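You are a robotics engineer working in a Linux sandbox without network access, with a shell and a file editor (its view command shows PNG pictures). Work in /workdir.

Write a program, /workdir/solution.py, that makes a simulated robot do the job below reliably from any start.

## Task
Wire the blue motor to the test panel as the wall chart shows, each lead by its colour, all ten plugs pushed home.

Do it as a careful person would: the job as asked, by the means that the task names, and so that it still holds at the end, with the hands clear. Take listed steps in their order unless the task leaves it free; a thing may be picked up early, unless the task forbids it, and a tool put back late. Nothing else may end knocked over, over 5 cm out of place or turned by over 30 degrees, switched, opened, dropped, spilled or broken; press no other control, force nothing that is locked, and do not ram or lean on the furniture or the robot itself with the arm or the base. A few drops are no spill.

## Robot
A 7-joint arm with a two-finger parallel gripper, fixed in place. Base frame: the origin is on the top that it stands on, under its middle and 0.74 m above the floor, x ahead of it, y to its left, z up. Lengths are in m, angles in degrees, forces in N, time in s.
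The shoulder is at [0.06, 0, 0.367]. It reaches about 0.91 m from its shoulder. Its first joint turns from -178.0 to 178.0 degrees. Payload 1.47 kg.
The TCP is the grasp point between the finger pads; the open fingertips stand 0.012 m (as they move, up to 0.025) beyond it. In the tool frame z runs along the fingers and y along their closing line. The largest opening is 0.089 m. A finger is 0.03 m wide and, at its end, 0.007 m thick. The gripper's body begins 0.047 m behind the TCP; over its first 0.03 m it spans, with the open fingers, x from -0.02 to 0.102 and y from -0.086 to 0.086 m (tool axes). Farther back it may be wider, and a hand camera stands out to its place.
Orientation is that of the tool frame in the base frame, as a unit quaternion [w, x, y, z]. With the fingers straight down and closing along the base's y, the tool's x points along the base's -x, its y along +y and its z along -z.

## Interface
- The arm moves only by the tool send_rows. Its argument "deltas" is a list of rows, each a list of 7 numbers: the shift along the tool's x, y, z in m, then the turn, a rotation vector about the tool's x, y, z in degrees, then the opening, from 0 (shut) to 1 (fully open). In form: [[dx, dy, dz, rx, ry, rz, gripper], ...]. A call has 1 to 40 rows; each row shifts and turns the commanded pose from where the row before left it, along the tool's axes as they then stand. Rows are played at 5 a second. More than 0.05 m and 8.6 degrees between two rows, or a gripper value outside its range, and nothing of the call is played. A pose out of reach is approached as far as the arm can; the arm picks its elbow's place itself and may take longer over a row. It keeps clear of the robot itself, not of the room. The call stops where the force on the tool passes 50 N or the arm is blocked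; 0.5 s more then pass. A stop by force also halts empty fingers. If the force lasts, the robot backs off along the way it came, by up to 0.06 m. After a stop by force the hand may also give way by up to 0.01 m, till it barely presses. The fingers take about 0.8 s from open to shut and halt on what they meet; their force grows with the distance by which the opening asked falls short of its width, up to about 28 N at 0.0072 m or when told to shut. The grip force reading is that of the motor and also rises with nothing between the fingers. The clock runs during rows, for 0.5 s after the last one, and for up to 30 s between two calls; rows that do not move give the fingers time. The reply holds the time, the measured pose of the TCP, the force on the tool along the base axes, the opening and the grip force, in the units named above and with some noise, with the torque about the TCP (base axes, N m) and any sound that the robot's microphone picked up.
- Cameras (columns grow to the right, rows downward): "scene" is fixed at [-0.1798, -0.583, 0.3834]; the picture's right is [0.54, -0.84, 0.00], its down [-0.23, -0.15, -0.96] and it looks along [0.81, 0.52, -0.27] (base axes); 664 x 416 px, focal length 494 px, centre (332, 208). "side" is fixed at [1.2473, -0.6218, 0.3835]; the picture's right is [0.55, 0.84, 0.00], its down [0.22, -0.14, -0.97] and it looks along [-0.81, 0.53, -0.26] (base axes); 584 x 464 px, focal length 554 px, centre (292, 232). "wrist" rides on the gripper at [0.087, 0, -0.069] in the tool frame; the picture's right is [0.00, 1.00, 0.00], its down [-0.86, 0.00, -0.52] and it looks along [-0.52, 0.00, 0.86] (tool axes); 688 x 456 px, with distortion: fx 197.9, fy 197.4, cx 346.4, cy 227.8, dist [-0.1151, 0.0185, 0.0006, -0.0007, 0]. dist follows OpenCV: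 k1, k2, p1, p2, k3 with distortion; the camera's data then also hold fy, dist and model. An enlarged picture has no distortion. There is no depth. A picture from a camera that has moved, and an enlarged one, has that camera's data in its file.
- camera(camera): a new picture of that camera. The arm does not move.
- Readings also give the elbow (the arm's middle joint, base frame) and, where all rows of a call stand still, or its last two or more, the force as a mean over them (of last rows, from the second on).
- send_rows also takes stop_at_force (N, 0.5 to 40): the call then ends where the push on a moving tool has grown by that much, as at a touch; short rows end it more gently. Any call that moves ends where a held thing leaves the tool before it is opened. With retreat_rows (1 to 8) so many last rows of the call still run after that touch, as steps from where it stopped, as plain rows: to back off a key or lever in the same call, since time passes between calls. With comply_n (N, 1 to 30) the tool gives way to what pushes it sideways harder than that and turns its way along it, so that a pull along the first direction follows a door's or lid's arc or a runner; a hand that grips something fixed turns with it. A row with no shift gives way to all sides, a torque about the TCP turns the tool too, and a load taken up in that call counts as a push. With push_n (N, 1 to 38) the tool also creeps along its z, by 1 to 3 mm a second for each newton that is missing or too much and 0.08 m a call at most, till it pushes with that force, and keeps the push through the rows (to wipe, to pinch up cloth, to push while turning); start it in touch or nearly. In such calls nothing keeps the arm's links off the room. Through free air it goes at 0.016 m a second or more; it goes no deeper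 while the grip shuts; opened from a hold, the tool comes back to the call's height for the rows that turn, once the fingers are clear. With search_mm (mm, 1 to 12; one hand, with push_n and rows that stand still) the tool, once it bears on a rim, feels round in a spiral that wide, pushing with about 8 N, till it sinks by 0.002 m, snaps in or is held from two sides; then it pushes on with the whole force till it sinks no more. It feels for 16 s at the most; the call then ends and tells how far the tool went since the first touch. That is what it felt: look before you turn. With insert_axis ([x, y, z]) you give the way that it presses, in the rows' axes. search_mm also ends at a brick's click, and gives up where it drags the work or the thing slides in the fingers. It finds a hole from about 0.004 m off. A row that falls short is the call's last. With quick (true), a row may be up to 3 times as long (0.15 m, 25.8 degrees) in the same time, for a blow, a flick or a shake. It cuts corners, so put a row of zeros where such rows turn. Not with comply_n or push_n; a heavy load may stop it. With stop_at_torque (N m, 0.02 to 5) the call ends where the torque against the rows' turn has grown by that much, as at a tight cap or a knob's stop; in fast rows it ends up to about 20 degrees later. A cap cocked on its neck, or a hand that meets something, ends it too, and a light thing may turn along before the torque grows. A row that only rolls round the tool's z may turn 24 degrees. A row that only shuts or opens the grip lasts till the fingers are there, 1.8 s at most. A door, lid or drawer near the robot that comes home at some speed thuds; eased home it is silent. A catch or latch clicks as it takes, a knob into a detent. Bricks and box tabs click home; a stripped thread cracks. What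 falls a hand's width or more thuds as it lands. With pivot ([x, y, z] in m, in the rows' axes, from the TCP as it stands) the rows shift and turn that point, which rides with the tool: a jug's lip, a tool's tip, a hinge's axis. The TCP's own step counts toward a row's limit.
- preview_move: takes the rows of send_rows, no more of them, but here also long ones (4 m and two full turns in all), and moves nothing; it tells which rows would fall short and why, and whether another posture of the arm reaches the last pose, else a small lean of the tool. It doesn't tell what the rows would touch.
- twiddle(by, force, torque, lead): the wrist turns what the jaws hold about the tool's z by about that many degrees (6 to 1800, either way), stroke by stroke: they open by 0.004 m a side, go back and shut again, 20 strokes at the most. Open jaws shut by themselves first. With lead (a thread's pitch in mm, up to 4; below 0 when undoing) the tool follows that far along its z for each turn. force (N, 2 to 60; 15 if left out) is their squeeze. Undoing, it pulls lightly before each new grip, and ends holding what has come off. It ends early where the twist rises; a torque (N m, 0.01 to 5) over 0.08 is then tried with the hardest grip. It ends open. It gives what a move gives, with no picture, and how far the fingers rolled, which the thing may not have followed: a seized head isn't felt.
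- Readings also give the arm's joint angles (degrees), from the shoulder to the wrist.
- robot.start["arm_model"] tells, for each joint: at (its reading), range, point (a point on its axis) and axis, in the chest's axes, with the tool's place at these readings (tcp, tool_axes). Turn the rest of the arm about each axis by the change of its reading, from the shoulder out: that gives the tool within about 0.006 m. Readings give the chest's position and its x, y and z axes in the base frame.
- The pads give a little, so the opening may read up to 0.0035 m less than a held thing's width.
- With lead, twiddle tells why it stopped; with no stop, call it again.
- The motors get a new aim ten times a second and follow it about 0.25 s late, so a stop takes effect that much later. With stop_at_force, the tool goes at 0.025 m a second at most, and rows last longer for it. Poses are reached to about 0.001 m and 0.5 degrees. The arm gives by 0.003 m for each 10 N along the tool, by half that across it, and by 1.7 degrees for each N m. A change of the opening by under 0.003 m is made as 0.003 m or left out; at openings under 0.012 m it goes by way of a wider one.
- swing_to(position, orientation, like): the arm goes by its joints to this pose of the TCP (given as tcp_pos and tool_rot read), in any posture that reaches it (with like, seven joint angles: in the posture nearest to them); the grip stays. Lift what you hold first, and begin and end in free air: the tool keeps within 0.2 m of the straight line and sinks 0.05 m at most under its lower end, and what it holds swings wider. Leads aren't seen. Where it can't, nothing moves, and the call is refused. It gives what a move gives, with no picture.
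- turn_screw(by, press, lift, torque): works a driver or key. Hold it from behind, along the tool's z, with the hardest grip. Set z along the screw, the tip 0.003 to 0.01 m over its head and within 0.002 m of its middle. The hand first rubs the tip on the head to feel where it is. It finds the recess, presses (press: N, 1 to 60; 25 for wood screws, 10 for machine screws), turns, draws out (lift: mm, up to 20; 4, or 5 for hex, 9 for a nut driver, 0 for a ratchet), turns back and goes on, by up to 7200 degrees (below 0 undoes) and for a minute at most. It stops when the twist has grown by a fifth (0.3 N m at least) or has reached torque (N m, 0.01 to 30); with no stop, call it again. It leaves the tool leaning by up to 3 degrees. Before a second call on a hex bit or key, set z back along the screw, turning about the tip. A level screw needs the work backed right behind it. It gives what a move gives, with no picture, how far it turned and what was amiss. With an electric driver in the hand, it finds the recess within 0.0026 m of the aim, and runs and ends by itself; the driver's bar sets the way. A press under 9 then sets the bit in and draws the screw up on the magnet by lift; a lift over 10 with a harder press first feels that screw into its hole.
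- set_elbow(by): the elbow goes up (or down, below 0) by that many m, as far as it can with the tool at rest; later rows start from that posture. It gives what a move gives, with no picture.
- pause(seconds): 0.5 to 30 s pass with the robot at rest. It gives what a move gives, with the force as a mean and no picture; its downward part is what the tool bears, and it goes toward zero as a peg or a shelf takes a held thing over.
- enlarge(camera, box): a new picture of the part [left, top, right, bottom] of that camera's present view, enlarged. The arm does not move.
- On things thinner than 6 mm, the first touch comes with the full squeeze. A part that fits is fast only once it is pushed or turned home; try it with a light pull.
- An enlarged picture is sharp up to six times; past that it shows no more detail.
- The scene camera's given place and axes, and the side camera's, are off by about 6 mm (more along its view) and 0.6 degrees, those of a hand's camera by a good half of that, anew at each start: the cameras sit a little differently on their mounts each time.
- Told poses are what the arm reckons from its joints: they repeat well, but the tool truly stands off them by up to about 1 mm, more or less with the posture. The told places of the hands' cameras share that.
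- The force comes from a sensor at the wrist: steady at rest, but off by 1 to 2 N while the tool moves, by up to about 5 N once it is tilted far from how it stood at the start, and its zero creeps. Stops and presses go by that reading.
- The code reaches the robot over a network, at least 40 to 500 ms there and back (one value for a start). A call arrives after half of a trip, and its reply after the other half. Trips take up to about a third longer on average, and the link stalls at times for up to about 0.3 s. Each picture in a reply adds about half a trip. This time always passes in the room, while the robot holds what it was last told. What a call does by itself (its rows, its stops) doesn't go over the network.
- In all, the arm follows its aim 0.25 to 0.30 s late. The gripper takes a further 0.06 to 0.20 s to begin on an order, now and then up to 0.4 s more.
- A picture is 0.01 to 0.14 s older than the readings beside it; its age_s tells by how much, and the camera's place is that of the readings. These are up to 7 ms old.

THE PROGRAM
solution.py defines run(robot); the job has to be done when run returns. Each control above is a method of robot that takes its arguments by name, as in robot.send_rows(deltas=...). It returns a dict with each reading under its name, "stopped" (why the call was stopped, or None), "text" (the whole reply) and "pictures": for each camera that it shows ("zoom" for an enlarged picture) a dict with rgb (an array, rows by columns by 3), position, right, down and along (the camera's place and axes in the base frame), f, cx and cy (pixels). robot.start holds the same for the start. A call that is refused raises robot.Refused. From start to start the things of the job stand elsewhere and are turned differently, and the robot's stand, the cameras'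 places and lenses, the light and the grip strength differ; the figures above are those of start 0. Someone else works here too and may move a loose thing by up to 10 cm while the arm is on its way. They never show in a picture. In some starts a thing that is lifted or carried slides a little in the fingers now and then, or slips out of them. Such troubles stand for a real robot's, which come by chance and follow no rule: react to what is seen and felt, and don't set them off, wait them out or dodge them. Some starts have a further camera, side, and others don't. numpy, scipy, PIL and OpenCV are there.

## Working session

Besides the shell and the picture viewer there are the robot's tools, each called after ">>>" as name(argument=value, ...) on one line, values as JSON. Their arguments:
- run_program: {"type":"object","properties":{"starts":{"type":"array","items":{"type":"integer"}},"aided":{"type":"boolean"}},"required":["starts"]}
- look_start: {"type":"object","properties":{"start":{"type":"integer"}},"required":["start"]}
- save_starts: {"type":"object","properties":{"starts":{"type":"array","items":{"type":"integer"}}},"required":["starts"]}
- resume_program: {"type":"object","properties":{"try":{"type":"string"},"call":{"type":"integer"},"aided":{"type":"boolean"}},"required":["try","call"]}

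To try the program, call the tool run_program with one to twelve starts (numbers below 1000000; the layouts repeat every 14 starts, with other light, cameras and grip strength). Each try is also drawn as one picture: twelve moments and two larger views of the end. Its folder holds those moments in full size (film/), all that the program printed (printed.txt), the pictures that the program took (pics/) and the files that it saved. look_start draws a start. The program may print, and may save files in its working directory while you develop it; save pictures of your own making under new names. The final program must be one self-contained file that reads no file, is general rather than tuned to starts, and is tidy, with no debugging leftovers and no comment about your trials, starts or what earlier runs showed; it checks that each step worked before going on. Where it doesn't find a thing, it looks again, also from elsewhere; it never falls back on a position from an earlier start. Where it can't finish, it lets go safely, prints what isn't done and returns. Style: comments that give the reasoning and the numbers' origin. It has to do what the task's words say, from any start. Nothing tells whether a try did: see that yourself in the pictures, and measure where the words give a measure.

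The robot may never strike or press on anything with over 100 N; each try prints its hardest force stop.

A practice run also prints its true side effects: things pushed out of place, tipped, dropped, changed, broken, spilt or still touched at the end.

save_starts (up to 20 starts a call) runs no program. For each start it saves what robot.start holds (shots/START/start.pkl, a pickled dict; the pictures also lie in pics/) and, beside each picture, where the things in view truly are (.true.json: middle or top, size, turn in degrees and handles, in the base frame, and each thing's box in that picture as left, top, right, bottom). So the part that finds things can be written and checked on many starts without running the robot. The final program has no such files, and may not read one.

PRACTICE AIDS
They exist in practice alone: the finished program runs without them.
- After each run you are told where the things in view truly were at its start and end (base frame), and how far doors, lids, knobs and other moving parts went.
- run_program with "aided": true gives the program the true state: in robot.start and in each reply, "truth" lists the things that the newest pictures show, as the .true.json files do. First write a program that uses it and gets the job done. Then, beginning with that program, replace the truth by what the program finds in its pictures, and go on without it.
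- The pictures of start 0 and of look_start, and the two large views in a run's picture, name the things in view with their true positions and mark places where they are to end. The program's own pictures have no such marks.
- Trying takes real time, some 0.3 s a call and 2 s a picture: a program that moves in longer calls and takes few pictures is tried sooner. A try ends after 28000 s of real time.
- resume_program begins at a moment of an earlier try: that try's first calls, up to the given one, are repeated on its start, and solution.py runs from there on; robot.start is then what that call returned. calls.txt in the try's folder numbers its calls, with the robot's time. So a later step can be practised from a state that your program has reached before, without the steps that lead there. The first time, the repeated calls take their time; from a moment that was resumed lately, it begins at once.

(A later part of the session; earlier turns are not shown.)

```bash
cd /workdir && cat src/80_job.py src/90_run.py
```

```text
# -------------------------------------------------------------------------------------- the job

class Job:
    def __init__(self, robot):
        self.robot = robot
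        self.arm = Arm(robot)
        self.bench = None
        self.devices = []
        self.room = None
        self.leads = []

    @property
    def ends(self):
        return [end for lead in self.leads for end in lead.ends]

    @property
    def plugged(self):
        return [end for end in self.ends if end.inserted]

    # ---- finding things

    def view_from(self, place, yaw, lean):
        """Brings the hand camera to place, or as near to it as the arm reaches."""
        towards_robot = np.sign((SHOULDER - place) @ self.bench.along) * self.bench.along
        for shift in np.arange(0, 0.3, 0.03):
            for swerve in (0, 15 * DEG, -15 * DEG):
                for side in (towards_robot, heading(yaw_of(place - SHOULDER))):
                    pose = self.arm.pose_for_camera(place + shift * side, yaw + swerve, lean)
                    if self.arm.kinematics.posture(pose) is not None:
                        return self.arm.travel(pose)
        raise Trouble("a viewpoint is out of reach")

    def locate_bench(self):
        """From the fixed cameras; failing that from the hand's, with the arm elsewhere."""
        pictures = self.robot.start["pictures"]
        names = sorted(pictures)
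        for bearing in (0, -30 * DEG, 30 * DEG, None):
            for name in names:
                self.bench = find_bench(Picture(pictures[name]))
                if self.bench is not None:
                    return
            if bearing is not None:
                place = at_height(SHOULDER + 0.33 * heading(bearing), 0.42)
                self.arm.swing(Pose(place, bearing + np.pi, 0.0).rolled_near())
                pictures = {name: self.robot.camera(camera=name)["pictures"][name] for name in names}
        raise Trouble("the bench with the leads was not found")

    def overlook(self, along=0.0, inward=-0.04, lean=10 * DEG, height=0.40):
        """From 0.4 m over the leads the camera sees all of them, and the sockets."""
        self.view_from(self.bench.point(along, inward, height), self.bench.yaw, lean)

    def locate_devices(self):
        """Finds both rows of sockets, then looks at each from three sides. Returns their labels."""
        for along, inward in ((0, -0.04), (0.10, -0.08), (-0.10, -0.08), (0, 0.03), (0, -0.14)):
            self.overlook(along, inward)
            for middle, half in ((0, 0.30), (-0.2, 0.2), (0.2, 0.2)):
                picture = self.arm.look([self.bench.point(middle + a, b, SOCKET_HEIGHT)
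                                         for a in (-half, half) for b in (0.06, 0.32)])
                for device in find_devices(picture):
                    if all(np.linalg.norm(device.centre - known.centre) > 0.1 for known in self.devices):
                        device.blueness = blueness(picture, device)
                        self.devices.append(device)
                if len(self.devices) >= 2:
                    break
            if len(self.devices) >= 2:
                break
        else:
            raise Trouble("the sockets of the panel and the motor were not both found")
        self.devices.sort(key=lambda device: device.blueness)
        self.devices = [self.devices[0], self.devices[-1]]
        self.devices[0].name, self.devices[1].name = "panel", "motor"
        sightings, portraits, labels = [], [], []
        for device in self.devices:
            fronts = []
            for swerve, lean, height in ((-30, 20, 0.27), (0, 30, 0.21), (30, 20, 0.27), (-10, 25, 0.24), (10, 35, 0.24)):
                self.view_from(at_height(device.centre - 0.2 * device.inward, height),
                               device.yaw + swerve * DEG, lean * DEG)
                picture = self.arm.look(device.label_plate)
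                for seen in find_devices(picture):
                    pixels = ring_pixels(picture, seen)
                    if pixels is not None and np.linalg.norm(seen.centre - device.centre) < 0.12:
                        sightings.append((picture, device, pixels))
                        fronts.append((abs(swerve), socket_labels(picture, seen), picture))
                        device.centre, device.yaw = seen.centre, seen.yaw
                legible = [front for front in fronts if front[1] is not None]
                if len(fronts) >= 3 and legible:
                    break
            if len(fronts) < 2 or not legible:
                raise Trouble(f"the {device.name}'s sockets could not be made out")
            _, glyphs, picture = min(legible, key=lambda front: front[0])
            labels.append(glyphs)
            portraits.append(picture)
        self.arm.mount, misfit = calibrate(self.devices, sightings)
        if misfit > 0.001:
            raise Trouble("the views of the sockets do not agree")
        for device, picture in zip(self.devices, portraits):
            device.lettering = lettering(Picture(picture.data, self.arm.mount), device)[0]
        self.room = Room(self.arm.kinematics, self.devices)
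        # From now on the bench's middle is 0.14 m before the faces, half way along them.
        faces = np.mean([device.centre for device in self.devices], axis=0)
        self.bench.centre = at_height(faces - 0.14 * self.bench.inward, 0.0)
        return labels

    def relocate(self, device):
        """Finds a device again: it stands loose on the bench, and may have been moved."""
        for back, height, swerve in ((0.22, 0.28, 0), (0.28, 0.32, 25), (0.28, 0.32, -25)):
            self.view_from(at_height(device.centre - back * device.inward, height), device.yaw + swerve * DEG, 20 * DEG)
            found = find_again(self.arm.look(device.from_local(box_corners(((-0.2, 0.2), (-0.1, 0.1), (0.06, 0.11))))), device)
            if found is not None:
                log("relocated", device.name, np.round(device.to_local(found.centre), 4), round((found.yaw - device.yaw) / DEG, 1))
                device.centre, device.yaw = found.centre, found.yaw
                return
        raise Trouble(f"the {device.name} is not where it was")

    def read_wiring(self, labels):
        """The steeper views look over a device that hides the chart's foot."""
        for along, inward, lean, height in ((0, -0.04, 38, 0.40), (0, 0.09, 25, 0.50), (0.1, 0.02, 38, 0.40),
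                                            (-0.1, 0.09, 20, 0.52), (0.1, 0.12, 15, 0.52), (0, -0.10, 38, 0.40)):
            self.overlook(along, inward, lean * DEG, height)
            picture = self.arm.look([self.bench.point(a, b, z) for a in (-0.3, 0.3) for b, z in ((0.38, 0.0), (0.45, 0.38))])
            wiring = read_chart(picture, self.bench, self.devices, labels)
            if wiring is not None:
                self.leads = [Lead(colour, [End(colour, *socket) for socket in sockets]) for colour, sockets in wiring.items()]
                return
        raise Trouble("the chart could not be read")

    def survey(self, along=0.0):
        """Maps all the leads from above, in two enlarged pictures that also show the devices' letters."""
        self.overlook(along, -0.03, -4 * DEG)
        pictures = [self.arm.look([self.bench.point(a * side, b, 0) for a in (-0.03, 0.46) for b in (-0.22, 0.25)])
                    for side in (-1, 1)]
        for device in self.devices:
            likenesses = [likeness for picture in pictures if (likeness := lettering_likeness(picture, device)) is not None]
            log("   letters", device.name, np.round(likenesses, 2))
            if max(likenesses, default=1) < 0.5:
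                self.relocate(device)
        return LeadMap(pictures, self.room.outlines, self.bench.point(0, 0, PLUG_RADIUS), self.bench.yaw - np.pi / 2,
                       ((-0.52, 0.52), (-0.26, 0.28)), 0.001)

    def close_look(self, grip, point):
        """Maps the bench round point from over a grip."""
        if not self.arm.move(grip.shifted(LOOK_RISE * UP)):
            raise Trouble("the hand was stopped over the bench")
        ranges = ((-0.065, 0.05), (-0.045, 0.045))
        corners = [point + a * heading(grip.yaw) + b * heading(grip.yaw + np.pi / 2) for a, b in itertools.product(*ranges)]
        return LeadMap([self.arm.look(corners)], self.room.outlines, point, grip.yaw, ranges, 0.0005)

    def inspect(self, device, height):
        """Looks straight down along a device's face. Returns how far the plugs that are in its
        sockets stand proud, by their End."""
        self.view_from(at_height(device.centre - 0.012 * device.inward, height), device.yaw, 0.0)
        ranges = ((-0.085, 0.01), (-0.095, 0.095))
        picture = self.arm.look([device.centre + a * device.inward + b * device.along for a, b in itertools.product(*ranges)])
        view = LeadMap([picture], self.room.outlines, device.centre, device.yaw, ranges, 0.0005)
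        gaps = {end: view.proudness(end.colour, end.socket, device.yaw) for end in self.ends if end.device is device}
        log("inspect", device.name, {end.colour: gap and round(gap * 1000, 1) for end, gap in gaps.items()})
        return {end: gap for end, gap in gaps.items() if gap is not None}

    # ---- gripping

    def rise(self):
        """Goes up slowly: a cable that hangs on a finger would drag its device along. Where one
        pulls, the hand sinks and gives way to it."""
        arm = self.arm
        for _ in range(8):
            slack = arm.force
            if arm.pose.position[2] > TRAVEL_HEIGHT - 0.005 or arm.move(arm.pose.at_height(TRAVEL_HEIGHT), guard=5):
                return
            log("caught", arm.position, arm.force - slack)
            arm.move(arm.pose.shifted(0.02 * unit(at_height(arm.force - slack, 0.0)) - 0.02 * UP), guard=5)
        raise Trouble("the hand is caught in a cable")

    def let_go(self, gap=RELEASE_GAP):
        """Opens, draws the fingers straight off what they held, and goes up."""
        arm = self.arm
        arm.grip(gap)
        if arm.pose.bank:
            arm.move(arm.pose.shifted(-0.06 * arm.axes[:, 2]), guard=8)
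        self.rise()

    def touch_down(self, grip, gap, leeway=0.002):
        """Comes down until the fingertips touch the bench, or something up to leeway over it, and
        backs off a little. Returns how much more than planned it backed off."""
        arm = self.arm
        if abs(arm.asked_gap - gap) > 0.001:
            arm.grip(gap)
        level = touch_height(grip.lean, gap)
        if not arm.move(grip.shifted(0.025 * UP)):
            raise Trouble("the hand was stopped over the bench")
        # The arm reckons its height to 0.001 m, so the first move ends short of the bench but not of a cable.
        if arm.move(grip.at_height(level + 0.002), guard=4):
            arm.move(grip.at_height(level - 0.002))
        touched = arm.position[2]
        if touched > level + leeway:
            raise Trouble("the fingers came down on something")
        arm.move(grip.at_height(touched + TIP_CLEARANCE + 0.0003))
        return arm.position[2] - touched - TIP_CLEARANCE

    def shut_on(self, thinnest, thickest):
        self.arm.grip(0.0)
        if not thinnest < self.arm.gap < thickest:
            raise Trouble(f"the fingers shut at {self.arm.gap:.4f} m")

    def rake(self, drag):
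        """Draws a cable away from a face with the backs of the shut fingers."""
        arm = self.arm
        arm.grip(0.0)
        arm.travel(drag.start.at_height(TRAVEL_HEIGHT))
        self.touch_down(drag.start, 0.0)
        arm.move(drag.goal.at_height(arm.pose.position[2]), guard=5)
        arm.move(arm.pose.shifted(0.004 * heading(arm.pose.yaw) + 0.002 * UP))
        self.rise()

    def drag(self, drag):
        """Pinches a lead, moves it and lays it down again."""
        arm, colour = self.arm, drag.lead.colour
        arm.grip(drag.gap)
        arm.travel(drag.start.at_height(TRAVEL_HEIGHT))
        point = at_height(drag.start.position, PLUG_RADIUS)
        view = self.close_look(drag.start, point)
        # The camera looks along the lead, so its place to the side is true whatever its height.
        offsets = (view.points[view.masks[colour]] - point) @ view.directions.T
        aside = offsets[(np.abs(offsets[:, 0]) < FINGER_HALF_WIDTH) & (np.abs(offsets[:, 1]) < 0.016), 1]
        if len(aside) * view.step ** 2 < 0.015 * 2 * CABLE_RADIUS:
            raise Trouble(f"the {colour} lead is not where it was")
        shift = np.median(aside) * view.directions[1]
        pinch = drag.start.shifted(shift)
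        gap = width_for_fingers(view, colour, point + shift, pinch.yaw, drag.thickness) or min(drag.gap, 1.55 * drag.thickness)
        if not self.room.allows(pinch, gap, 0.002):
            raise Trouble(f"there is no room to pinch the {colour} lead")
        self.touch_down(pinch, gap, 0.006 if drag.thickness > 0.01 else 0.002)
        # The pads give, so one cable reads 0.003 m and two read over 0.006 m.
        self.shut_on(0.0008, 1.5 * drag.thickness - 0.0043)
        lifted = arm.pose.shifted(drag.lift * UP)
        if not arm.move(lifted, drag.goal.at_height(lifted.position[2]), guard=5):
            log("snagged", arm.position, arm.force)
            gone = np.linalg.norm((arm.pose.position - lifted.position)[:2])
            arm.move(lifted.towards(arm.pose, 1 - 0.045 / max(gone, 0.045)).at_height(arm.pose.position[2]), guard=8)
        arm.move(arm.pose.at_height(lifted.position[2] - drag.lift + 0.001), guard=4)
        self.let_go(drag.thickness + 0.009)

    def pick(self, pick):
        """Looks at the plug from close by, and takes it. Returns the plan as it then stands, and how
        much lower than planned the plug is in the fingers."""
        arm, end = self.arm, pick.end
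        arm.grip(pick.gap)
        arm.travel(pick.grip.at_height(TRAVEL_HEIGHT))
        for _ in range(3):
            view = self.close_look(pick.grip, pick.plug.centre)
            plugs = [plug for plug in view.plugs(end.colour) if abs(wrap(plug.yaw - pick.plug.yaw)) < 1.0]
            if not plugs:
                raise Trouble(f"the {end.colour} plug is not where it was")
            before, pick = pick, plan_pick(self.room, view, end, plugs[0], self.plugged, abs(pick.grip.roll - end.roll) > np.pi)
            if pick is None or abs(pick.grip.yaw - before.grip.yaw) > 1.0:
                raise Trouble(f"the {end.colour} plug can't be taken as it lies")
            if np.linalg.norm(pick.plug.centre - before.plug.centre) < 0.012:
                break
        lower = self.touch_down(pick.grip, pick.gap)
        # Across its flats or its corners, the body reads 0.0127 to 0.0141 m.
        self.shut_on(0.0110, 0.0148)
        log("picked roll", round(pick.grip.roll / DEG), "lean", round(pick.grip.lean / DEG), "bank", round(pick.route[-1].bank / DEG), "skew", round(wrap(pick.grip.yaw - pick.plug.yaw) / DEG), "gap", arm.gap, "lower", round(lower, 4))
        return pick, lower

    def find_hole(self, end, ready):
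        """From ready, with the pin 0.012 m before the socket, gets the pin into the hole. Returns how
        deep it is and the force on the free hand, or None."""
        arm, device = self.arm, end.device
        around = [end.socket + a * device.inward + b * device.along for a in (-0.075, 0.02) for b in (-0.02, 0.02)]
        ring = find_ring(arm.look(around), end.socket, device)
        log("ring", None if ring is None else np.round(device.to_local(ring) - device.to_local(end.socket), 4))
        if ring is not None:
            # Seen from above, a ring that looks too high may as well be too far: half is taken.
            ready = ready.shifted(((ring - end.socket) @ device.along) * device.along + 0.5 * (ring - end.socket)[2] * UP)
        # The pin finds the hole from 0.002 m off. If the plug slid in the fingers, it is too high or too low.
        for aside, up in ((0, 0), (0, 0.003), (0, -0.003), (0, 0.006), (0.0025, 0), (-0.0025, 0)):
            start = ready.shifted(0.008 * device.inward + aside * device.along + up * UP)
            arm.settle(start, 0.0005, guard=6)
            slack = arm.force
            arm.move(arm.pose.shifted(0.014 * device.inward), step=0.002, guard=9)
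            depth = float((arm.position - start.position) @ device.inward) - 0.004
            log("in", round(depth, 4), np.round((arm.force - slack) @ np.array([device.along, device.inward, UP]).T, 1))
            if depth > 0.004:
                return depth, slack
            arm.move(arm.pose.shifted(-0.007 * device.inward))
        return None

    def plug_in(self, pick):
        """Takes a plug to its socket and pushes it in; if that fails, it goes back the way it came."""
        arm, end = self.arm, pick.end
        pick, lower = self.pick(pick)
        passed, entry = [], None
        for pose in pick.route:
            if not arm.move(pose.shifted(lower * UP), guard=7) or arm.gap < 0.011:
                break
            passed.append(arm.pose)
        else:
            entry = self.find_hole(end, arm.pose)
        if entry is None:
            if arm.gap > 0.0008:
                arm.move(*reversed(passed), pick.grip.shifted(0.002 * UP), guard=10)
            raise Trouble(f"{end} did not get into its socket")
        depth, slack = entry
        end.inserted = True
        # The pin is 0.018 m long. A hand that gets 0.003 m farther without a snap is slipping.
        end.home = self.push(end.device, slack, 0.021 - depth)
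        self.let_go()

    def push(self, device, slack, room):
        """Pushes towards a face, harder by 2 to 6 N a step, until the hand has gone room or the force
        is more than the 35 N that plugs take at most. A plug snaps 0.001 m short of the face, so two
        more steps follow that. Returns whether it snapped or stood the whole force."""
        arm, start = self.arm, self.arm.position
        steps_since_snap = int(arm.heard("snap"))
        trace = []
        for _ in range(30):
            free = arm.move(arm.pose.shifted(0.0025 * device.inward), step=0.00125)
            force, gone = (slack - arm.force) @ device.inward, (arm.position - start) @ device.inward
            steps_since_snap += bool(steps_since_snap or arm.heard("snap"))
            trace.append(f"{gone * 1000:.1f}:{force:.0f}" + "*" * arm.heard("snap"))
            if not free or force > (30 if steps_since_snap else 37) or gone > room or steps_since_snap > 2:
                break
        log("push", steps_since_snap, " ".join(trace))
        # It lets go with a few N still on, which does not draw the plug back.
        arm.move(arm.pose.shifted(min((arm.position - arm.pose.position) @ device.inward + 0.002, 0) * device.inward))
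        return steps_since_snap > 0 or force > 37

    def press_home(self, end, proud):
        """Takes a plug that stands proud by its boot. The fingers then push on the body's shoulder,
        which carries more than friction on its sides does. Returns what push does."""
        arm = self.arm
        pads = np.array([0.0, 0.0, tip_reach(0.01) - 0.008])
        depth = PLUG_REAR - PLUG_FRONT - FINGER_HALF_WIDTH - 0.001
        bank = self.room.bank(end, pads, (depth - proud, depth), 0.0, [other for other in self.plugged if other is not end])
        if bank is None:
            raise Trouble(f"there is no room to press {end} home")
        grip = end.facing(pads, depth - proud, 0.0, bank)
        above = grip.shifted(-0.06 * grip.axes[:, 2])
        arm.grip(RELEASE_GAP)
        arm.travel(above.at_height(TRAVEL_HEIGHT))
        if not (arm.move(above) and arm.settle(grip, 0.0007, guard=5)):
            raise Trouble(f"something is in the way over {end}")
        arm.grip(0.0)
        log("boot", arm.gap)
        # The boot reads 0.008 to 0.009 m.
        pressed = arm.gap > 0.006 and self.push(end.device, arm.force, proud + 0.006)
        self.let_go()
        return pressed

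    def make_room(self, device):
        """Where a corner of the robot's plate stands before a socket, turns the device away from it
        by nudging the other end of its face. Each nudge turns it by 5 to 8 degrees."""
        arm, ends = self.arm, sorted((end for end in self.ends if end.device is device), key=lambda end: end.index)
        for _ in range(3):
            blocked = [end.index for end in ends
                       if self.room.bank(end, pin_in_hand(6 * DEG), (-0.016, PLUG_TIP - PLUG_FRONT), 6 * DEG, ends[:end.index] + ends[end.index + 1:]) is None]
            if not blocked:
                return
            far = ends[-1] if np.mean(blocked) < 2 else ends[0]
            start = far.facing(np.array([-FINGER_HALF_WIDTH, 0, tip_reach(0)]), -0.01, REACHING_LEAN, 0.0).shifted(-0.014 * UP)
            if not self.room.allows_descent(start, 0.0):
                return
            log("nudge", device.name, blocked)
            arm.grip(0.0)
            arm.travel(start.at_height(TRAVEL_HEIGHT))
            if arm.move(start.shifted(0.06 * UP)) and arm.move(start, guard=5):
                arm.move(start.shifted(0.035 * device.inward), step=0.003, guard=40)
                log("nudged", arm.position, arm.force)
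                arm.move(start.shifted(-0.01 * device.inward), step=0.01)
            self.rise()
            self.relocate(device)

    # ---- the whole

    def secure(self, device):
        """Checks a device's plugs by sight, and presses home those that stand proud."""
        mine = [end for end in self.ends if end.device is device]
        for presses_left in (2, 1, 0):
            gaps = self.inspect(device, 0.30)
            if any(end.inserted and end not in gaps for end in mine):
                self.relocate(device)
                gaps = self.inspect(device, 0.33)
            # A plug that is home measures up to 0.0035 m off the face, one before its catch 0.005 m more.
            for end in mine:
                end.inserted, end.home = end in gaps, end.home and gaps.get(end, 1) < 0.005
            proud = [end for end in gaps if not end.home]
            if not proud or not presses_left:
                return
            for end in proud:
                end.home = self.press_home(end, gaps[end])

    def carry_out(self, step):
        if isinstance(step, Drag):
            log(step.lead.colour, "Drag", "RAKE" if not step.gap else "plug" if step.thickness > 0.01 else "cable", np.round(step.start.position[:2], 3), np.round((step.goal.position - step.start.position)[:2], 3), round((step.goal.yaw - step.start.yaw) / DEG), "HIGH" if step.lift > 0.05 else "")
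            step.lead.tried.append(step.start.position)
            step.lead.drags += 1
            (self.drag if step.gap else self.rake)(step)
            return
        log(step.end, "Pick")
        lead = next(lead for lead in self.leads if step.end in lead.ends)
        lead.tried.append(step.plug.centre)
        self.plug_in(step)
        lead.drags = 0
        if not step.end.home:
            self.secure(step.end.device)

    def wire(self):
        """Works until all plugs are seen to be home, nothing more can be got at, or it has taken
        four times the steps that a tidy bench needs."""
        sides, in_order = [0.0, 0.12, -0.12], False
        for _ in range(60):
            try:
                if len(self.plugged) == len(self.ends):
                    for device in self.devices:
                        self.secure(device)
                    if len(self.plugged) == len(self.ends):
                        return
                planner = Planner(self.room, self.survey(sides[0]), self.leads)
                if not in_order:
                    self.leads.sort(key=planner.remoteness)
                    in_order = True
                    log("order", [lead.colour for lead in self.leads])
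                step = planner.next_step()
                if step is not None:
                    sides = [0.0, 0.12, -0.12]
                    self.carry_out(step)
                elif not (sides := sides[1:]):
                    return
            except Trouble as trouble:
                log("TROUBLE", trouble)
                self.let_go(max(self.arm.asked_gap, RELEASE_GAP))


def run(robot):
    job = Job(robot)
    try:
        job.locate_bench()
        job.read_wiring(job.locate_devices())
        for device in job.devices:
            job.make_room(device)
        job.wire()
    except (Trouble, robot.Refused) as trouble:
        print(f"Stopped: {trouble}.")
        with contextlib.suppress(Trouble, robot.Refused):
            job.let_go(max(job.arm.asked_gap, RELEASE_GAP))
    missing = [str(end) for end in job.ends if not end.home]
    if not job.ends:
        print("Not done: no lead is plugged in.")
    elif missing:
        print(f"Not done: {', '.join(missing)}.")
    else:
        print("All ten plugs are home.")
```

```bash
cd /workdir && sed -n 205,268p src/70_plans.py
```

```text
    yaw, and its neighbours, with from two of the map's pixels to 0.0055 m to spare on the inside.
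    None if there is none."""
    span = (-FINGER_HALF_WIDTH - 0.002, FINGER_HALF_WIDTH + 0.002)
    free = view.width_free(colour, point, yaw, span, thickness / 2 + 0.005)
    half = min(free - FINGER_THICKNESS - 0.001, thickness / 2 + 0.0055)
    return 2 * half if half >= thickness / 2 + 2 * view.step else None


def plan_pick(room, view, end, plug, plugged, long_way=False):
    """A Pick, or None if the plug can't be taken as it lies. The wrist takes the short way round to
    the socket unless long_way is set, since the long one puts a twist into the lead. A plug that
    points a little beyond the wrist's travel is gripped askew, and the pads turn it as they shut."""
    point = plug.point(-PAD_BACK)
    if view.read(view.inside, point) < 0.008:
        return None
    for skew in (0.0, 12 * DEG * np.sign(end.roll)):
        thickness = 2 * PLUG_RADIUS + 2 * FINGER_HALF_WIDTH * abs(np.sin(skew))
        gap = width_for_fingers(view, plug.colour, point, plug.yaw + skew, thickness)
        for lean in (6 * DEG, 12 * DEG, 1 * DEG) if gap else ():
            grip = gripping(point, plug.yaw + skew, lean).rolled_near(0.0 if long_way else end.roll)
            route = room.route(grip, end, plugged) if room.allows_descent(grip, gap) else None
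            if route is not None:
                return Pick(end, plug, grip, gap, route)
    return None


def trailing(line, shifts):
    """How a cable follows when the start of its line is moved by each of the shifts. It is stiff
    over about 0.05 m, so it is taken as a chain of such links, each drawn after the one before but
    not pushed by it. Returns the joints, the last of which is the middle of a plug at the line's end."""
    joints = line[np.linspace(0, len(line) - 3, max(round(len(line) / 10), 1) + 1).astype(int)]
    links = np.linalg.norm(np.diff(joints, axis=0), axis=1)
    chain = np.repeat(joints[None], len(shifts), axis=0)
    for _ in range(12):
        chain[:, 0] += shifts / 12
        for i, longest in enumerate(links):
            link = chain[:, i + 1] - chain[:, i]
            chain[:, i + 1] = chain[:, i] + unit(link) * np.minimum(np.linalg.norm(link, axis=1, keepdims=True), longest)
    return chain


@dataclass
class Forecast:
    """Where a loose plug will lie in a number of cases: its middle, its pin's direction, and how far
    that may be off."""
    centres: np.ndarray
    pins: np.ndarray
    doubts: np.ndarray

    @classmethod
    def as_seen(cls, end):
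        """An end whose plug is not seen is where its cable is seen to run out."""
        if end.plug is not None:
            return cls(end.plug.centre[None], heading(end.plug.yaw)[None], np.array([0.002]))
        return cls(end.line[2:3], unit(end.line[:1] - end.line[5]), np.array([0.02]))

    def trailed(self, line, shifts):
        """After the start of line, which ends at this plug, has been moved by each of the shifts."""
        before, after = trailing(line, 0 * shifts[:1]), trailing(line, shifts)
        moves = after[:, -1] - before[:, -1]
        turns = unit(after[:, -1] - after[:, -2]) - unit(before[:, -1] - before[:, -2])
        return Forecast(self.centres + moves, unit(self.pins + turns), self.doubts + 0.15 * np.linalg.norm(moves, axis=1))

    def drawn_in(self, end):
```

```bash
cd /workdir && cat src/00_head.py src/30_arm.py; cat dev/replay.py dev/debug.py dev/build.sh
```

```text
"""Wire the blue motor to the test panel as the wall chart shows.

Plan: find the bench in the first pictures; find both rows of sockets with the hand camera, which
also calibrates that camera; read the chart; then, plug by plug, map the leads from above, take a
plug, carry it to its socket and push it in until it snaps. A plug that lies badly is first pulled
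to a better place by its cable. Lengths are in m, angles in radians, forces in N.
"""
import contextlib
import functools
import itertools
from dataclasses import dataclass, field, replace

import cv2
import numpy as np
from scipy import ndimage
from scipy.optimize import least_squares, linear_sum_assignment, minimize
from scipy.sparse.csgraph import connected_components, dijkstra
from scipy.spatial import ConvexHull, cKDTree
from scipy.spatial.transform import Rotation
from scipy.special import expit

UP = np.array([0.0, 0.0, 1.0])
DEG = np.pi / 180
COLOURS = ("red", "green", "blue", "yellow", "black")

# Sizes of the parts, measured in enlarged pictures. A plug is a pin, an eight-sided body and a
# tapered boot; its place is its middle, 0.030 m behind the pin's tip.
PLUG_RADIUS = 0.0065
PLUG_TIP, PLUG_FRONT, PLUG_REAR, PLUG_END = 0.030, 0.012, -0.018, -0.030
CABLE_RADIUS = 0.0022
SOCKET_HEIGHT = 0.062
SOCKET_PITCH = 0.0344
RING_RADIUS = 0.0085         # the dark ring printed round each socket
DEVICE_TOP = 0.14

# The robot's own base plate, which overhangs the bench (ranges of x, y and z), and its round foot.
BASE_PLATE = ((-0.15, 0.140), (-0.130, 0.217), (0.070, 0.102))
FOOT_RADIUS = 0.128
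ARM_BASE = ((-0.01, 0.13), (-0.07, 0.07), (0.10, 0.44))
SHOULDER = np.array([0.06, 0.0, 0.367])


class Trouble(Exception):
    """A step did not work; the message says which."""


def wrap(angle):
    return (angle + np.pi) % (2 * np.pi) - np.pi


def heading(yaw):
    return np.stack([np.cos(yaw), np.sin(yaw), np.zeros_like(yaw)], axis=-1)


def yaw_of(vector):
    return np.arctan2(vector[..., 1], vector[..., 0])


def at_height(point, z):
    return np.array([point[0], point[1], z], float)


def unit(vectors):
    return vectors / np.maximum(np.linalg.norm(vectors, axis=-1, keepdims=True), 1e-9)


def turn(rotation_vector):
    return cv2.Rodrigues(np.asarray(rotation_vector, float))[0]


def tool_axes(yaw, lean, bank=0.0):
    """The tool pointing down with its -x (the side away from the hand camera) towards yaw, and its
    fingertips swung that way by lean. A held plug's pin then points towards yaw, and bank tips the
    hand to the right about that pin."""
    ahead = heading(yaw)
    z = ahead * np.sin(lean) - UP * np.cos(lean)
    x = -ahead * np.cos(lean) - UP * np.sin(lean)
    return turn(ahead * bank) @ np.column_stack([x, np.cross(z, x), z])


# -------------------------------------------------------------------------------------- the arm

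FULL_GAP = 0.0889


def tip_reach(gap):
    """How far the fingertips stand beyond the TCP: the linkage swings them out as it shuts."""
    return float(np.interp(gap, [0.0, 0.013, 0.027, 0.05, FULL_GAP], [0.0255, 0.0254, 0.025, 0.0225, 0.012]))


def hand_boxes(gap):
    """The hand as boxes in tool axes, measured in side views: fingers, linkages, body, the block
    on its back, and the camera with its stalk."""
    half, tip = gap / 2, tip_reach(gap)
    boxes = [((-0.022, 0.034), (-0.050, 0.050), (-0.077, -0.047)),
             ((-0.045, 0.034), (-0.050, 0.050), (-0.200, -0.077)),
             ((-0.063, -0.030), (-0.022, 0.022), (-0.127, -0.085)),
             ((0.066, 0.106), (-0.016, 0.016), (-0.105, -0.062)),
             ((0.034, 0.080), (-0.008, 0.008), (-0.135, -0.090))]
    for side in (-1, 1):
        boxes += [((-0.015, 0.015), (side * half, side * (half + 0.0075)), (tip - 0.017, tip)),
                  ((-0.015, 0.015), (side * half, side * (half + 0.010)), (tip - 0.050, tip - 0.015)),
                  ((-0.015, 0.015), (side * half, side * (half + 0.028)), (tip - 0.066, tip - 0.046)),
                  ((-0.015, 0.015), (side * half, side * (half + 0.054)), (-0.085, tip - 0.055))]
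    return boxes


@dataclass
class Pose:
    """A pose of the tool as in tool_axes. The yaw is not wrapped: it tells which way round the
    wrist has to turn to get there."""
    position: np.ndarray
    yaw: float
    lean: float
    bank: float = 0.0

    @property
    def axes(self):
        return tool_axes(self.yaw, self.lean, self.bank)

    @property
    def roll(self):
        """About the last joint's angle, which is 0 with the camera facing away from the robot."""
        return yaw_of(self.position - SHOULDER) - self.yaw + np.pi

    def shifted(self, shift):
        return replace(self, position=self.position + shift)

    def at_height(self, z):
        return replace(self, position=at_height(self.position, z))

    def rolled_near(self, roll=0.0):
        """The same pose, reached with the last joint as near as can be to roll."""
        return replace(self, yaw=self.yaw + self.roll - roll - wrap(self.roll - roll))

    def towards(self, other, part):
        return Pose(*(mine + part * (its - mine) for mine, its in zip(vars(self).values(), vars(other).values())))

    def steps_to(self, other, length, angle):
        """The poses on the straight way to another, at most length and angle apart."""
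        swing = np.linalg.norm([other.yaw - self.yaw, other.lean - self.lean, other.bank - self.bank])
        count = int(np.ceil(max(np.linalg.norm(other.position - self.position) / length, swing / angle, 1) - 1e-6))
        return [self.towards(other, (i + 1) / count) for i in range(count)]


def path_through(poses, length, angle):
    return [pose for before, after in zip(poses, poses[1:]) for pose in before.steps_to(after, length, angle)]


class Kinematics:
    """The arm's joints as robot.start tells them. Left to itself the arm swings its elbow far out,
    into the wall, when a joint runs out of travel; so poses are only used if a posture with the
    elbow near its upright plane has room in every joint."""
    LOWEST = np.radians([-165, -100, -60, 35, -140, -60, -169])
    HIGHEST = np.radians([165, 100, 60, 178, 140, 150, 169])

    def __init__(self, start, position, axes):
        model, chest = start["arm_model"], np.array(start["chest axes"], float)
        self.home = np.radians(model["at"])
        self.points = np.array(model["point"]) @ chest + start["chest position"]
        self.directions = np.array(model["axis"]) @ chest
        self.directions /= np.linalg.norm(self.directions, axis=1, keepdims=True)
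        self.tool = position, axes

    def forward(self, joints):
        """The tool's place and axes, and a point and the direction of each joint's axis."""
        rotation, shift, points, directions = np.eye(3), np.zeros(3), [], []
        for point, direction, angle in zip(self.points, self.directions, joints - self.home):
            points.append(rotation @ point + shift)
            directions.append(rotation @ direction)
            step = turn(direction * angle)
            shift = shift + rotation @ (point - step @ point)
            rotation = rotation @ step
        return rotation @ self.tool[0] + shift, rotation @ self.tool[1], np.array(points), np.array(directions)

    def posture(self, pose):
        """Joint angles for a pose, or None. The third joint is only used to spare the last."""
        for swivel in (0.0, 20 * DEG, 35 * DEG):
            joints = self._solve(pose, swivel * -np.sign(pose.roll))
            if joints is not None and np.all((joints > self.LOWEST) & (joints < self.HIGHEST)):
                return joints
            if joints is None or abs(joints[6]) < self.HIGHEST[6]:
                return None
        return None

    def _solve(self, pose, swivel):
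        free, axes = [0, 1, 3, 4, 5, 6], pose.axes
        joints = np.array([yaw_of(pose.position - SHOULDER) - swivel / 2, 0.4, swivel, 2.0, 0.0, 0.7, pose.roll])
        for _ in range(40):
            position, now, points, directions = self.forward(joints)
            # Turns are weighed as if they moved a point 0.3 m away.
            error = np.r_[pose.position - position, 0.3 * cv2.Rodrigues(axes @ now.T)[0].ravel()]
            if np.linalg.norm(error) < 3e-4:
                return joints
            slope = np.r_[np.cross(directions, position - points).T, 0.3 * directions.T][:, free]
            step = slope.T @ np.linalg.solve(slope @ slope.T + 1e-4 * np.eye(6), error)
            joints[free] += step * min(1.0, 0.4 / np.abs(step).max())
        return None


class Arm:
    """Moves by absolute poses, and looks. Rows count from the commanded pose, so that is kept."""

    def __init__(self, robot):
        self.robot = robot
        self.reply = robot.start
        self.kinematics = Kinematics(robot.start, self.position, self.axes)
        self.pose = Pose(self.position, yaw_of(-self.axes[:, 0]), 0.0).rolled_near(self.joints[6])
        self.commanded = self.position, self.axes
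        self.asked_gap = FULL_GAP
        self.mount = np.zeros(6)
        self.lens = dict(robot.start["pictures"]["wrist"])
        camera = Picture(self.lens)
        self.camera_place = (camera.position - self.position) @ self.axes
        self.camera_axes = self.axes.T @ camera.axes

    @property
    def position(self):
        return np.array(self.reply["tcp_pos"], float)

    @property
    def axes(self):
        w, x, y, z = self.reply["tool_rot"]
        return Rotation.from_quat([x, y, z, w]).as_matrix()

    @property
    def joints(self):
        return np.radians(self.reply["joint angles"])

    @property
    def force(self):
        return np.array(self.reply["force"], float)

    @property
    def gap(self):
        return float(self.reply["finger_gap"])

    def move(self, *poses, step=0.04, guard=None):
        """Goes straight through the poses, step per row at most. With guard, a push of that many N
        stops it. Returns whether it got there."""
        path = path_through([self.pose, *poses], step, 7.5 * DEG)
        for first in range(0, len(path), 40):
            piece, rows = path[first:first + 40], []
            position, axes = self.commanded
            for pose in piece:
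                turned = np.degrees(cv2.Rodrigues(axes.T @ pose.axes)[0].ravel())
                rows.append([*map(float, (pose.position - position) @ axes), *map(float, turned),
                             self.asked_gap / FULL_GAP])
                position, axes = pose.position, pose.axes
            options = {} if guard is None else {"stop_at_force": guard}
            self.reply = self.robot.send_rows(deltas=rows, **options)
            if self.reply["stopped"] or "out of reach" in self.reply["text"]:
                self._start_afresh([self.pose, *piece])
                return False
            self.pose, self.commanded = piece[-1], (position, axes)
        return True

    def _start_afresh(self, path):
        """After a stop the commanded pose is the measured one, or beside it on the path."""
        nearest = min(path_through(path, 0.0005, 0.3 * DEG), key=lambda pose: np.linalg.norm(pose.position - self.position)
                      + 0.1 * np.linalg.norm(pose.axes - self.axes))
        if "on the row's line" in str(self.reply["stopped"]):
            self.pose, self.commanded = nearest, (nearest.position, nearest.axes)
        else:
            self.pose, self.commanded = replace(nearest, position=self.position), (self.position, self.axes)

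    def heard(self, sound):
        """Whether the microphone picked up a sound during the last call."""
        return any("heard" in line and sound in line for line in self.reply["text"].splitlines())

    def settle(self, pose, tolerance, step=0.01, guard=None):
        """Goes to a pose and takes out what friction in the joints leaves over, up to 1 mm."""
        aim = pose
        for _ in range(4):
            if not self.move(aim, step=step, guard=guard):
                return False
            error = pose.position - self.position
            if np.linalg.norm(error) < tolerance:
                break
            aim = aim.shifted(0.7 * error)
        return True

    def swing(self, pose):
        """Goes by the joints, high over the bench, which also brings the elbow back to its place."""
        joints = self.kinematics.posture(pose)
        if joints is None:
            raise Trouble("a pose is out of reach")
        x, y, z, w = Rotation.from_matrix(pose.axes).as_quat()
        try:
            self.reply = self.robot.swing_to(position=pose.position.tolist(), orientation=[w, x, y, z],
                                             like=np.degrees(joints).tolist())
        except self.robot.Refused:
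            # Its planner finds no way; at this height the straight one is free.
            if not self.move(pose):
                raise Trouble("the arm was stopped on its way") from None
            return
        if self.reply["stopped"]:
            self._start_afresh([self.pose, pose])
            raise Trouble("the arm was stopped on its way")
        self.pose, self.commanded = pose, (pose.position, pose.axes)

    def travel(self, pose):
        """Swings to a pose. A wrist that turns much while the arm is bent over throws the hand
        wide, so then the tool first goes there upright and only turns once it is there."""
        if abs(pose.roll - self.pose.roll) > 100 * DEG and np.linalg.norm(pose.position - self.position) > 0.15:
            upright = Pose(pose.position, pose.yaw + pose.roll - np.clip(self.pose.roll, -2.6, 2.6), 0.0)
            if self.kinematics.posture(upright) is not None:
                self.swing(upright)
        self.swing(pose)

    def grip(self, gap):
        self.asked_gap = gap
        self.reply = self.robot.send_rows(deltas=[[0, 0, 0, 0, 0, 0, gap / FULL_GAP]])

    def pose_for_camera(self, place, yaw, lean):
        return Pose(place - tool_axes(yaw, lean) @ self.camera_place, yaw, lean).rolled_near()

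    def look(self, points):
        """An enlarged picture from the hand camera that takes in the points."""
        axes = self.axes @ self.camera_axes
        whole = Picture({**self.lens, "position": self.position + self.axes @ self.camera_place,
                         "right": axes[:, 0], "down": axes[:, 1], "along": axes[:, 2]}, self.mount)
        size = np.array([whole.width, whole.height])
        pixels = np.clip(whole.project(points), 0, size)
        # Past six times an enlargement shows nothing more.
        half = np.maximum(np.ptp(pixels, axis=0), size / 6) / 2
        middle = np.clip((pixels.min(axis=0) + pixels.max(axis=0)) / 2, half, size - half)
        box = [int(value) for value in (*(middle - half), *(middle + half))]
        picture = Picture(self.robot.enlarge(camera="wrist", box=box)["pictures"]["zoom"], self.mount)
        for ranges in hand_boxes(self.gap)[:1] + hand_boxes(self.gap)[5:]:
            picture.hidden |= picture.outline(self.position + box_corners(ranges) @ self.axes.T)
        return picture


from common import *
import lib,time
lib.log=lambda *a: None
class R: pass
def job_at(run,n):
    S=state(run,n); r=R(); r.start=pickle.load(open(f"/workdir/shots/{int(run.split('start')[1])%14}/start.pkl",'rb'))
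    job=Job(r); job.bench=S['bench']; job.devices=S['devices']; job.room=Room(job.arm.kinematics,job.devices)
    W={d.name:d for d in job.devices}
    if 'leads' in S: job.leads=[Lead(c,[End(c,W[d],i,a,h) for d,i,a,h in E],t,k) for c,E,t,k in S['leads']]
    else: job.leads=[Lead(c,[End(c,W[d],i,h,h) for cc,d,i,h in S['ends'] if cc==c]) for c in COLOURS]
    pics=[look(run,S['n']-1),look(run,S['n'])]
    m=LeadMap(pics,job.room.outlines,job.bench.point(0,0,PLUG_RADIUS),job.bench.yaw-np.pi/2,((-0.52,0.52),(-0.26,0.28)),0.001)
    return job,m,pics,S['n']
if __name__=='__main__':
    ims=[]
    for a in sys.argv[3:]:
        run,ns=a.split(':')
        for n in ns.split(','):
            job,m,pics,n=job_at(run,int(n)); t=time.time()
            P=Planner(job.room,m,job.leads)
            if not job.plugged and not any(l.tried for l in job.leads): job.leads.sort(key=P.remoteness)
            step=P.next_step()
            print(run,n,''.join(l.colour[2] for l in job.leads).replace('d','r').replace('e','g').replace('u','b').replace('l','y').replace('a','k'),None if step is None else str(step.end) if isinstance(step,Pick) else ('drag',step.lead.colour,step.thickness,round(step.gap,3),float(step.lift),round((step.goal.yaw-step.start.yaw)/DEG)),round(time.time()-t,1))
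            loose=[e for e in job.ends if not e.inserted]
            im=np.ascontiguousarray(draw_map(m,pics,[e.plug for e in loose if e.plug],[e.line for e in loose])[::-1])
            px=lambda p: tuple(int(round(v)) for v in (p-m.points[0,0])@m.directions.T/m.step)
            for l in job.leads: cv2.polylines(im,[np.array([px(p) for p in l.loop])],False,PAL[l.colour],1)
            if isinstance(step,Drag): cv2.arrowedLine(im,px(step.start.position),px(step.goal.position),(255,255,255),3)
            if isinstance(step,Pick): cv2.circle(im,px(step.plug.centre),22,(255,255,255),2)
            ims.append(label(im[::-1][40:-40,60:-60],f'{run[4:]} {n}'))
    tile(ims,int(sys.argv[1]),int(sys.argv[2]))


# ---- development only
import pickle as _pickle
_JOB=[None]; _N=[0]
def log(*a):
    j=_JOB[0]
    with open('log.txt','a') as f: print(f"[{_N[0]} t{j.arm.reply['clock']:.0f}]",*a,file=f)
class _Spy:
    def __init__(s,robot): s.__dict__['r']=robot
    def __getattr__(s,k):
        v=getattr(s.r,k)
        if k in ('start','Refused') or not callable(v): return v
        def f(**kw):
            _N[0]+=1
            r=v(**kw)
            with open('trace.txt','a') as g:
                print(_N[0],k,{a:b for a,b in kw.items() if a not in ('deltas',)},len(kw.get('deltas',[])),'t',r.get('clock'),r.get('tcp_pos'),'F',r.get('force'),'gap',r.get('finger_gap'),'J',r.get('joint angles'),'STOP' if r.get('stopped') else '',r.get('stopped') or '',[l for l in r['text'].splitlines() if 'heard' in l or 'short' in l or 'reach' in l],file=g)
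            if k=='enlarge':
                a=_JOB[0].arm
                _pickle.dump(dict(data=r['pictures']['zoom'],tcp=a.position,axes=a.axes,gap=a.gap,mount=a.mount,pose=(a.pose.position,a.pose.yaw,a.pose.lean),truth=r.get('truth')),open(f'look{_N[0]:04d}.pkl','wb'))
            return r
        return f
_init=Job.__init__
def _i(self,robot):
    _init(self,_Spy(robot)); _JOB[0]=self
Job.__init__=_i
_pinit=Planner.__init__
def _p(self,room,view,leads):
    j=_JOB[0]
    _pickle.dump(dict(bench=(j.bench.centre,j.bench.yaw),devices=[(d.centre,d.yaw,d.name,0,d.lettering) for d in j.devices],mount=j.arm.mount,
        leads=[(l.colour,[(e.device.name,e.index,e.inserted,e.home) for e in l.ends],l.tried,l.drags) for l in leads],n=_SURVEY[0]),open(f'state{_SURVEY[0]:04d}.pkl','wb'))
    _pinit(self,room,view,leads)
Planner.__init__=_p
_SURVEY=[0]
_survey=Job.survey
def _s(self,*a):
    _ov=self.overlook
    def ov(*a,**k):
        _ov(*a,**k); _SURVEY[0]=_N[0]+2
    self.overlook=ov
    try: return _survey(self,*a)
    finally: del self.overlook
Job.survey=_s
_run=run
def run(robot):
    _run(robot)
    _JOB[0].survey()
#!/bin/bash
# builds dev/lib.py (all of src) and solution.py (src + optional extra files)
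cd /workdir; cat src/*.py > dev/lib.py; cat src/*.py "$@" > solution.py; python3 -m py_compile solution.py && rm -rf __pycache__
```

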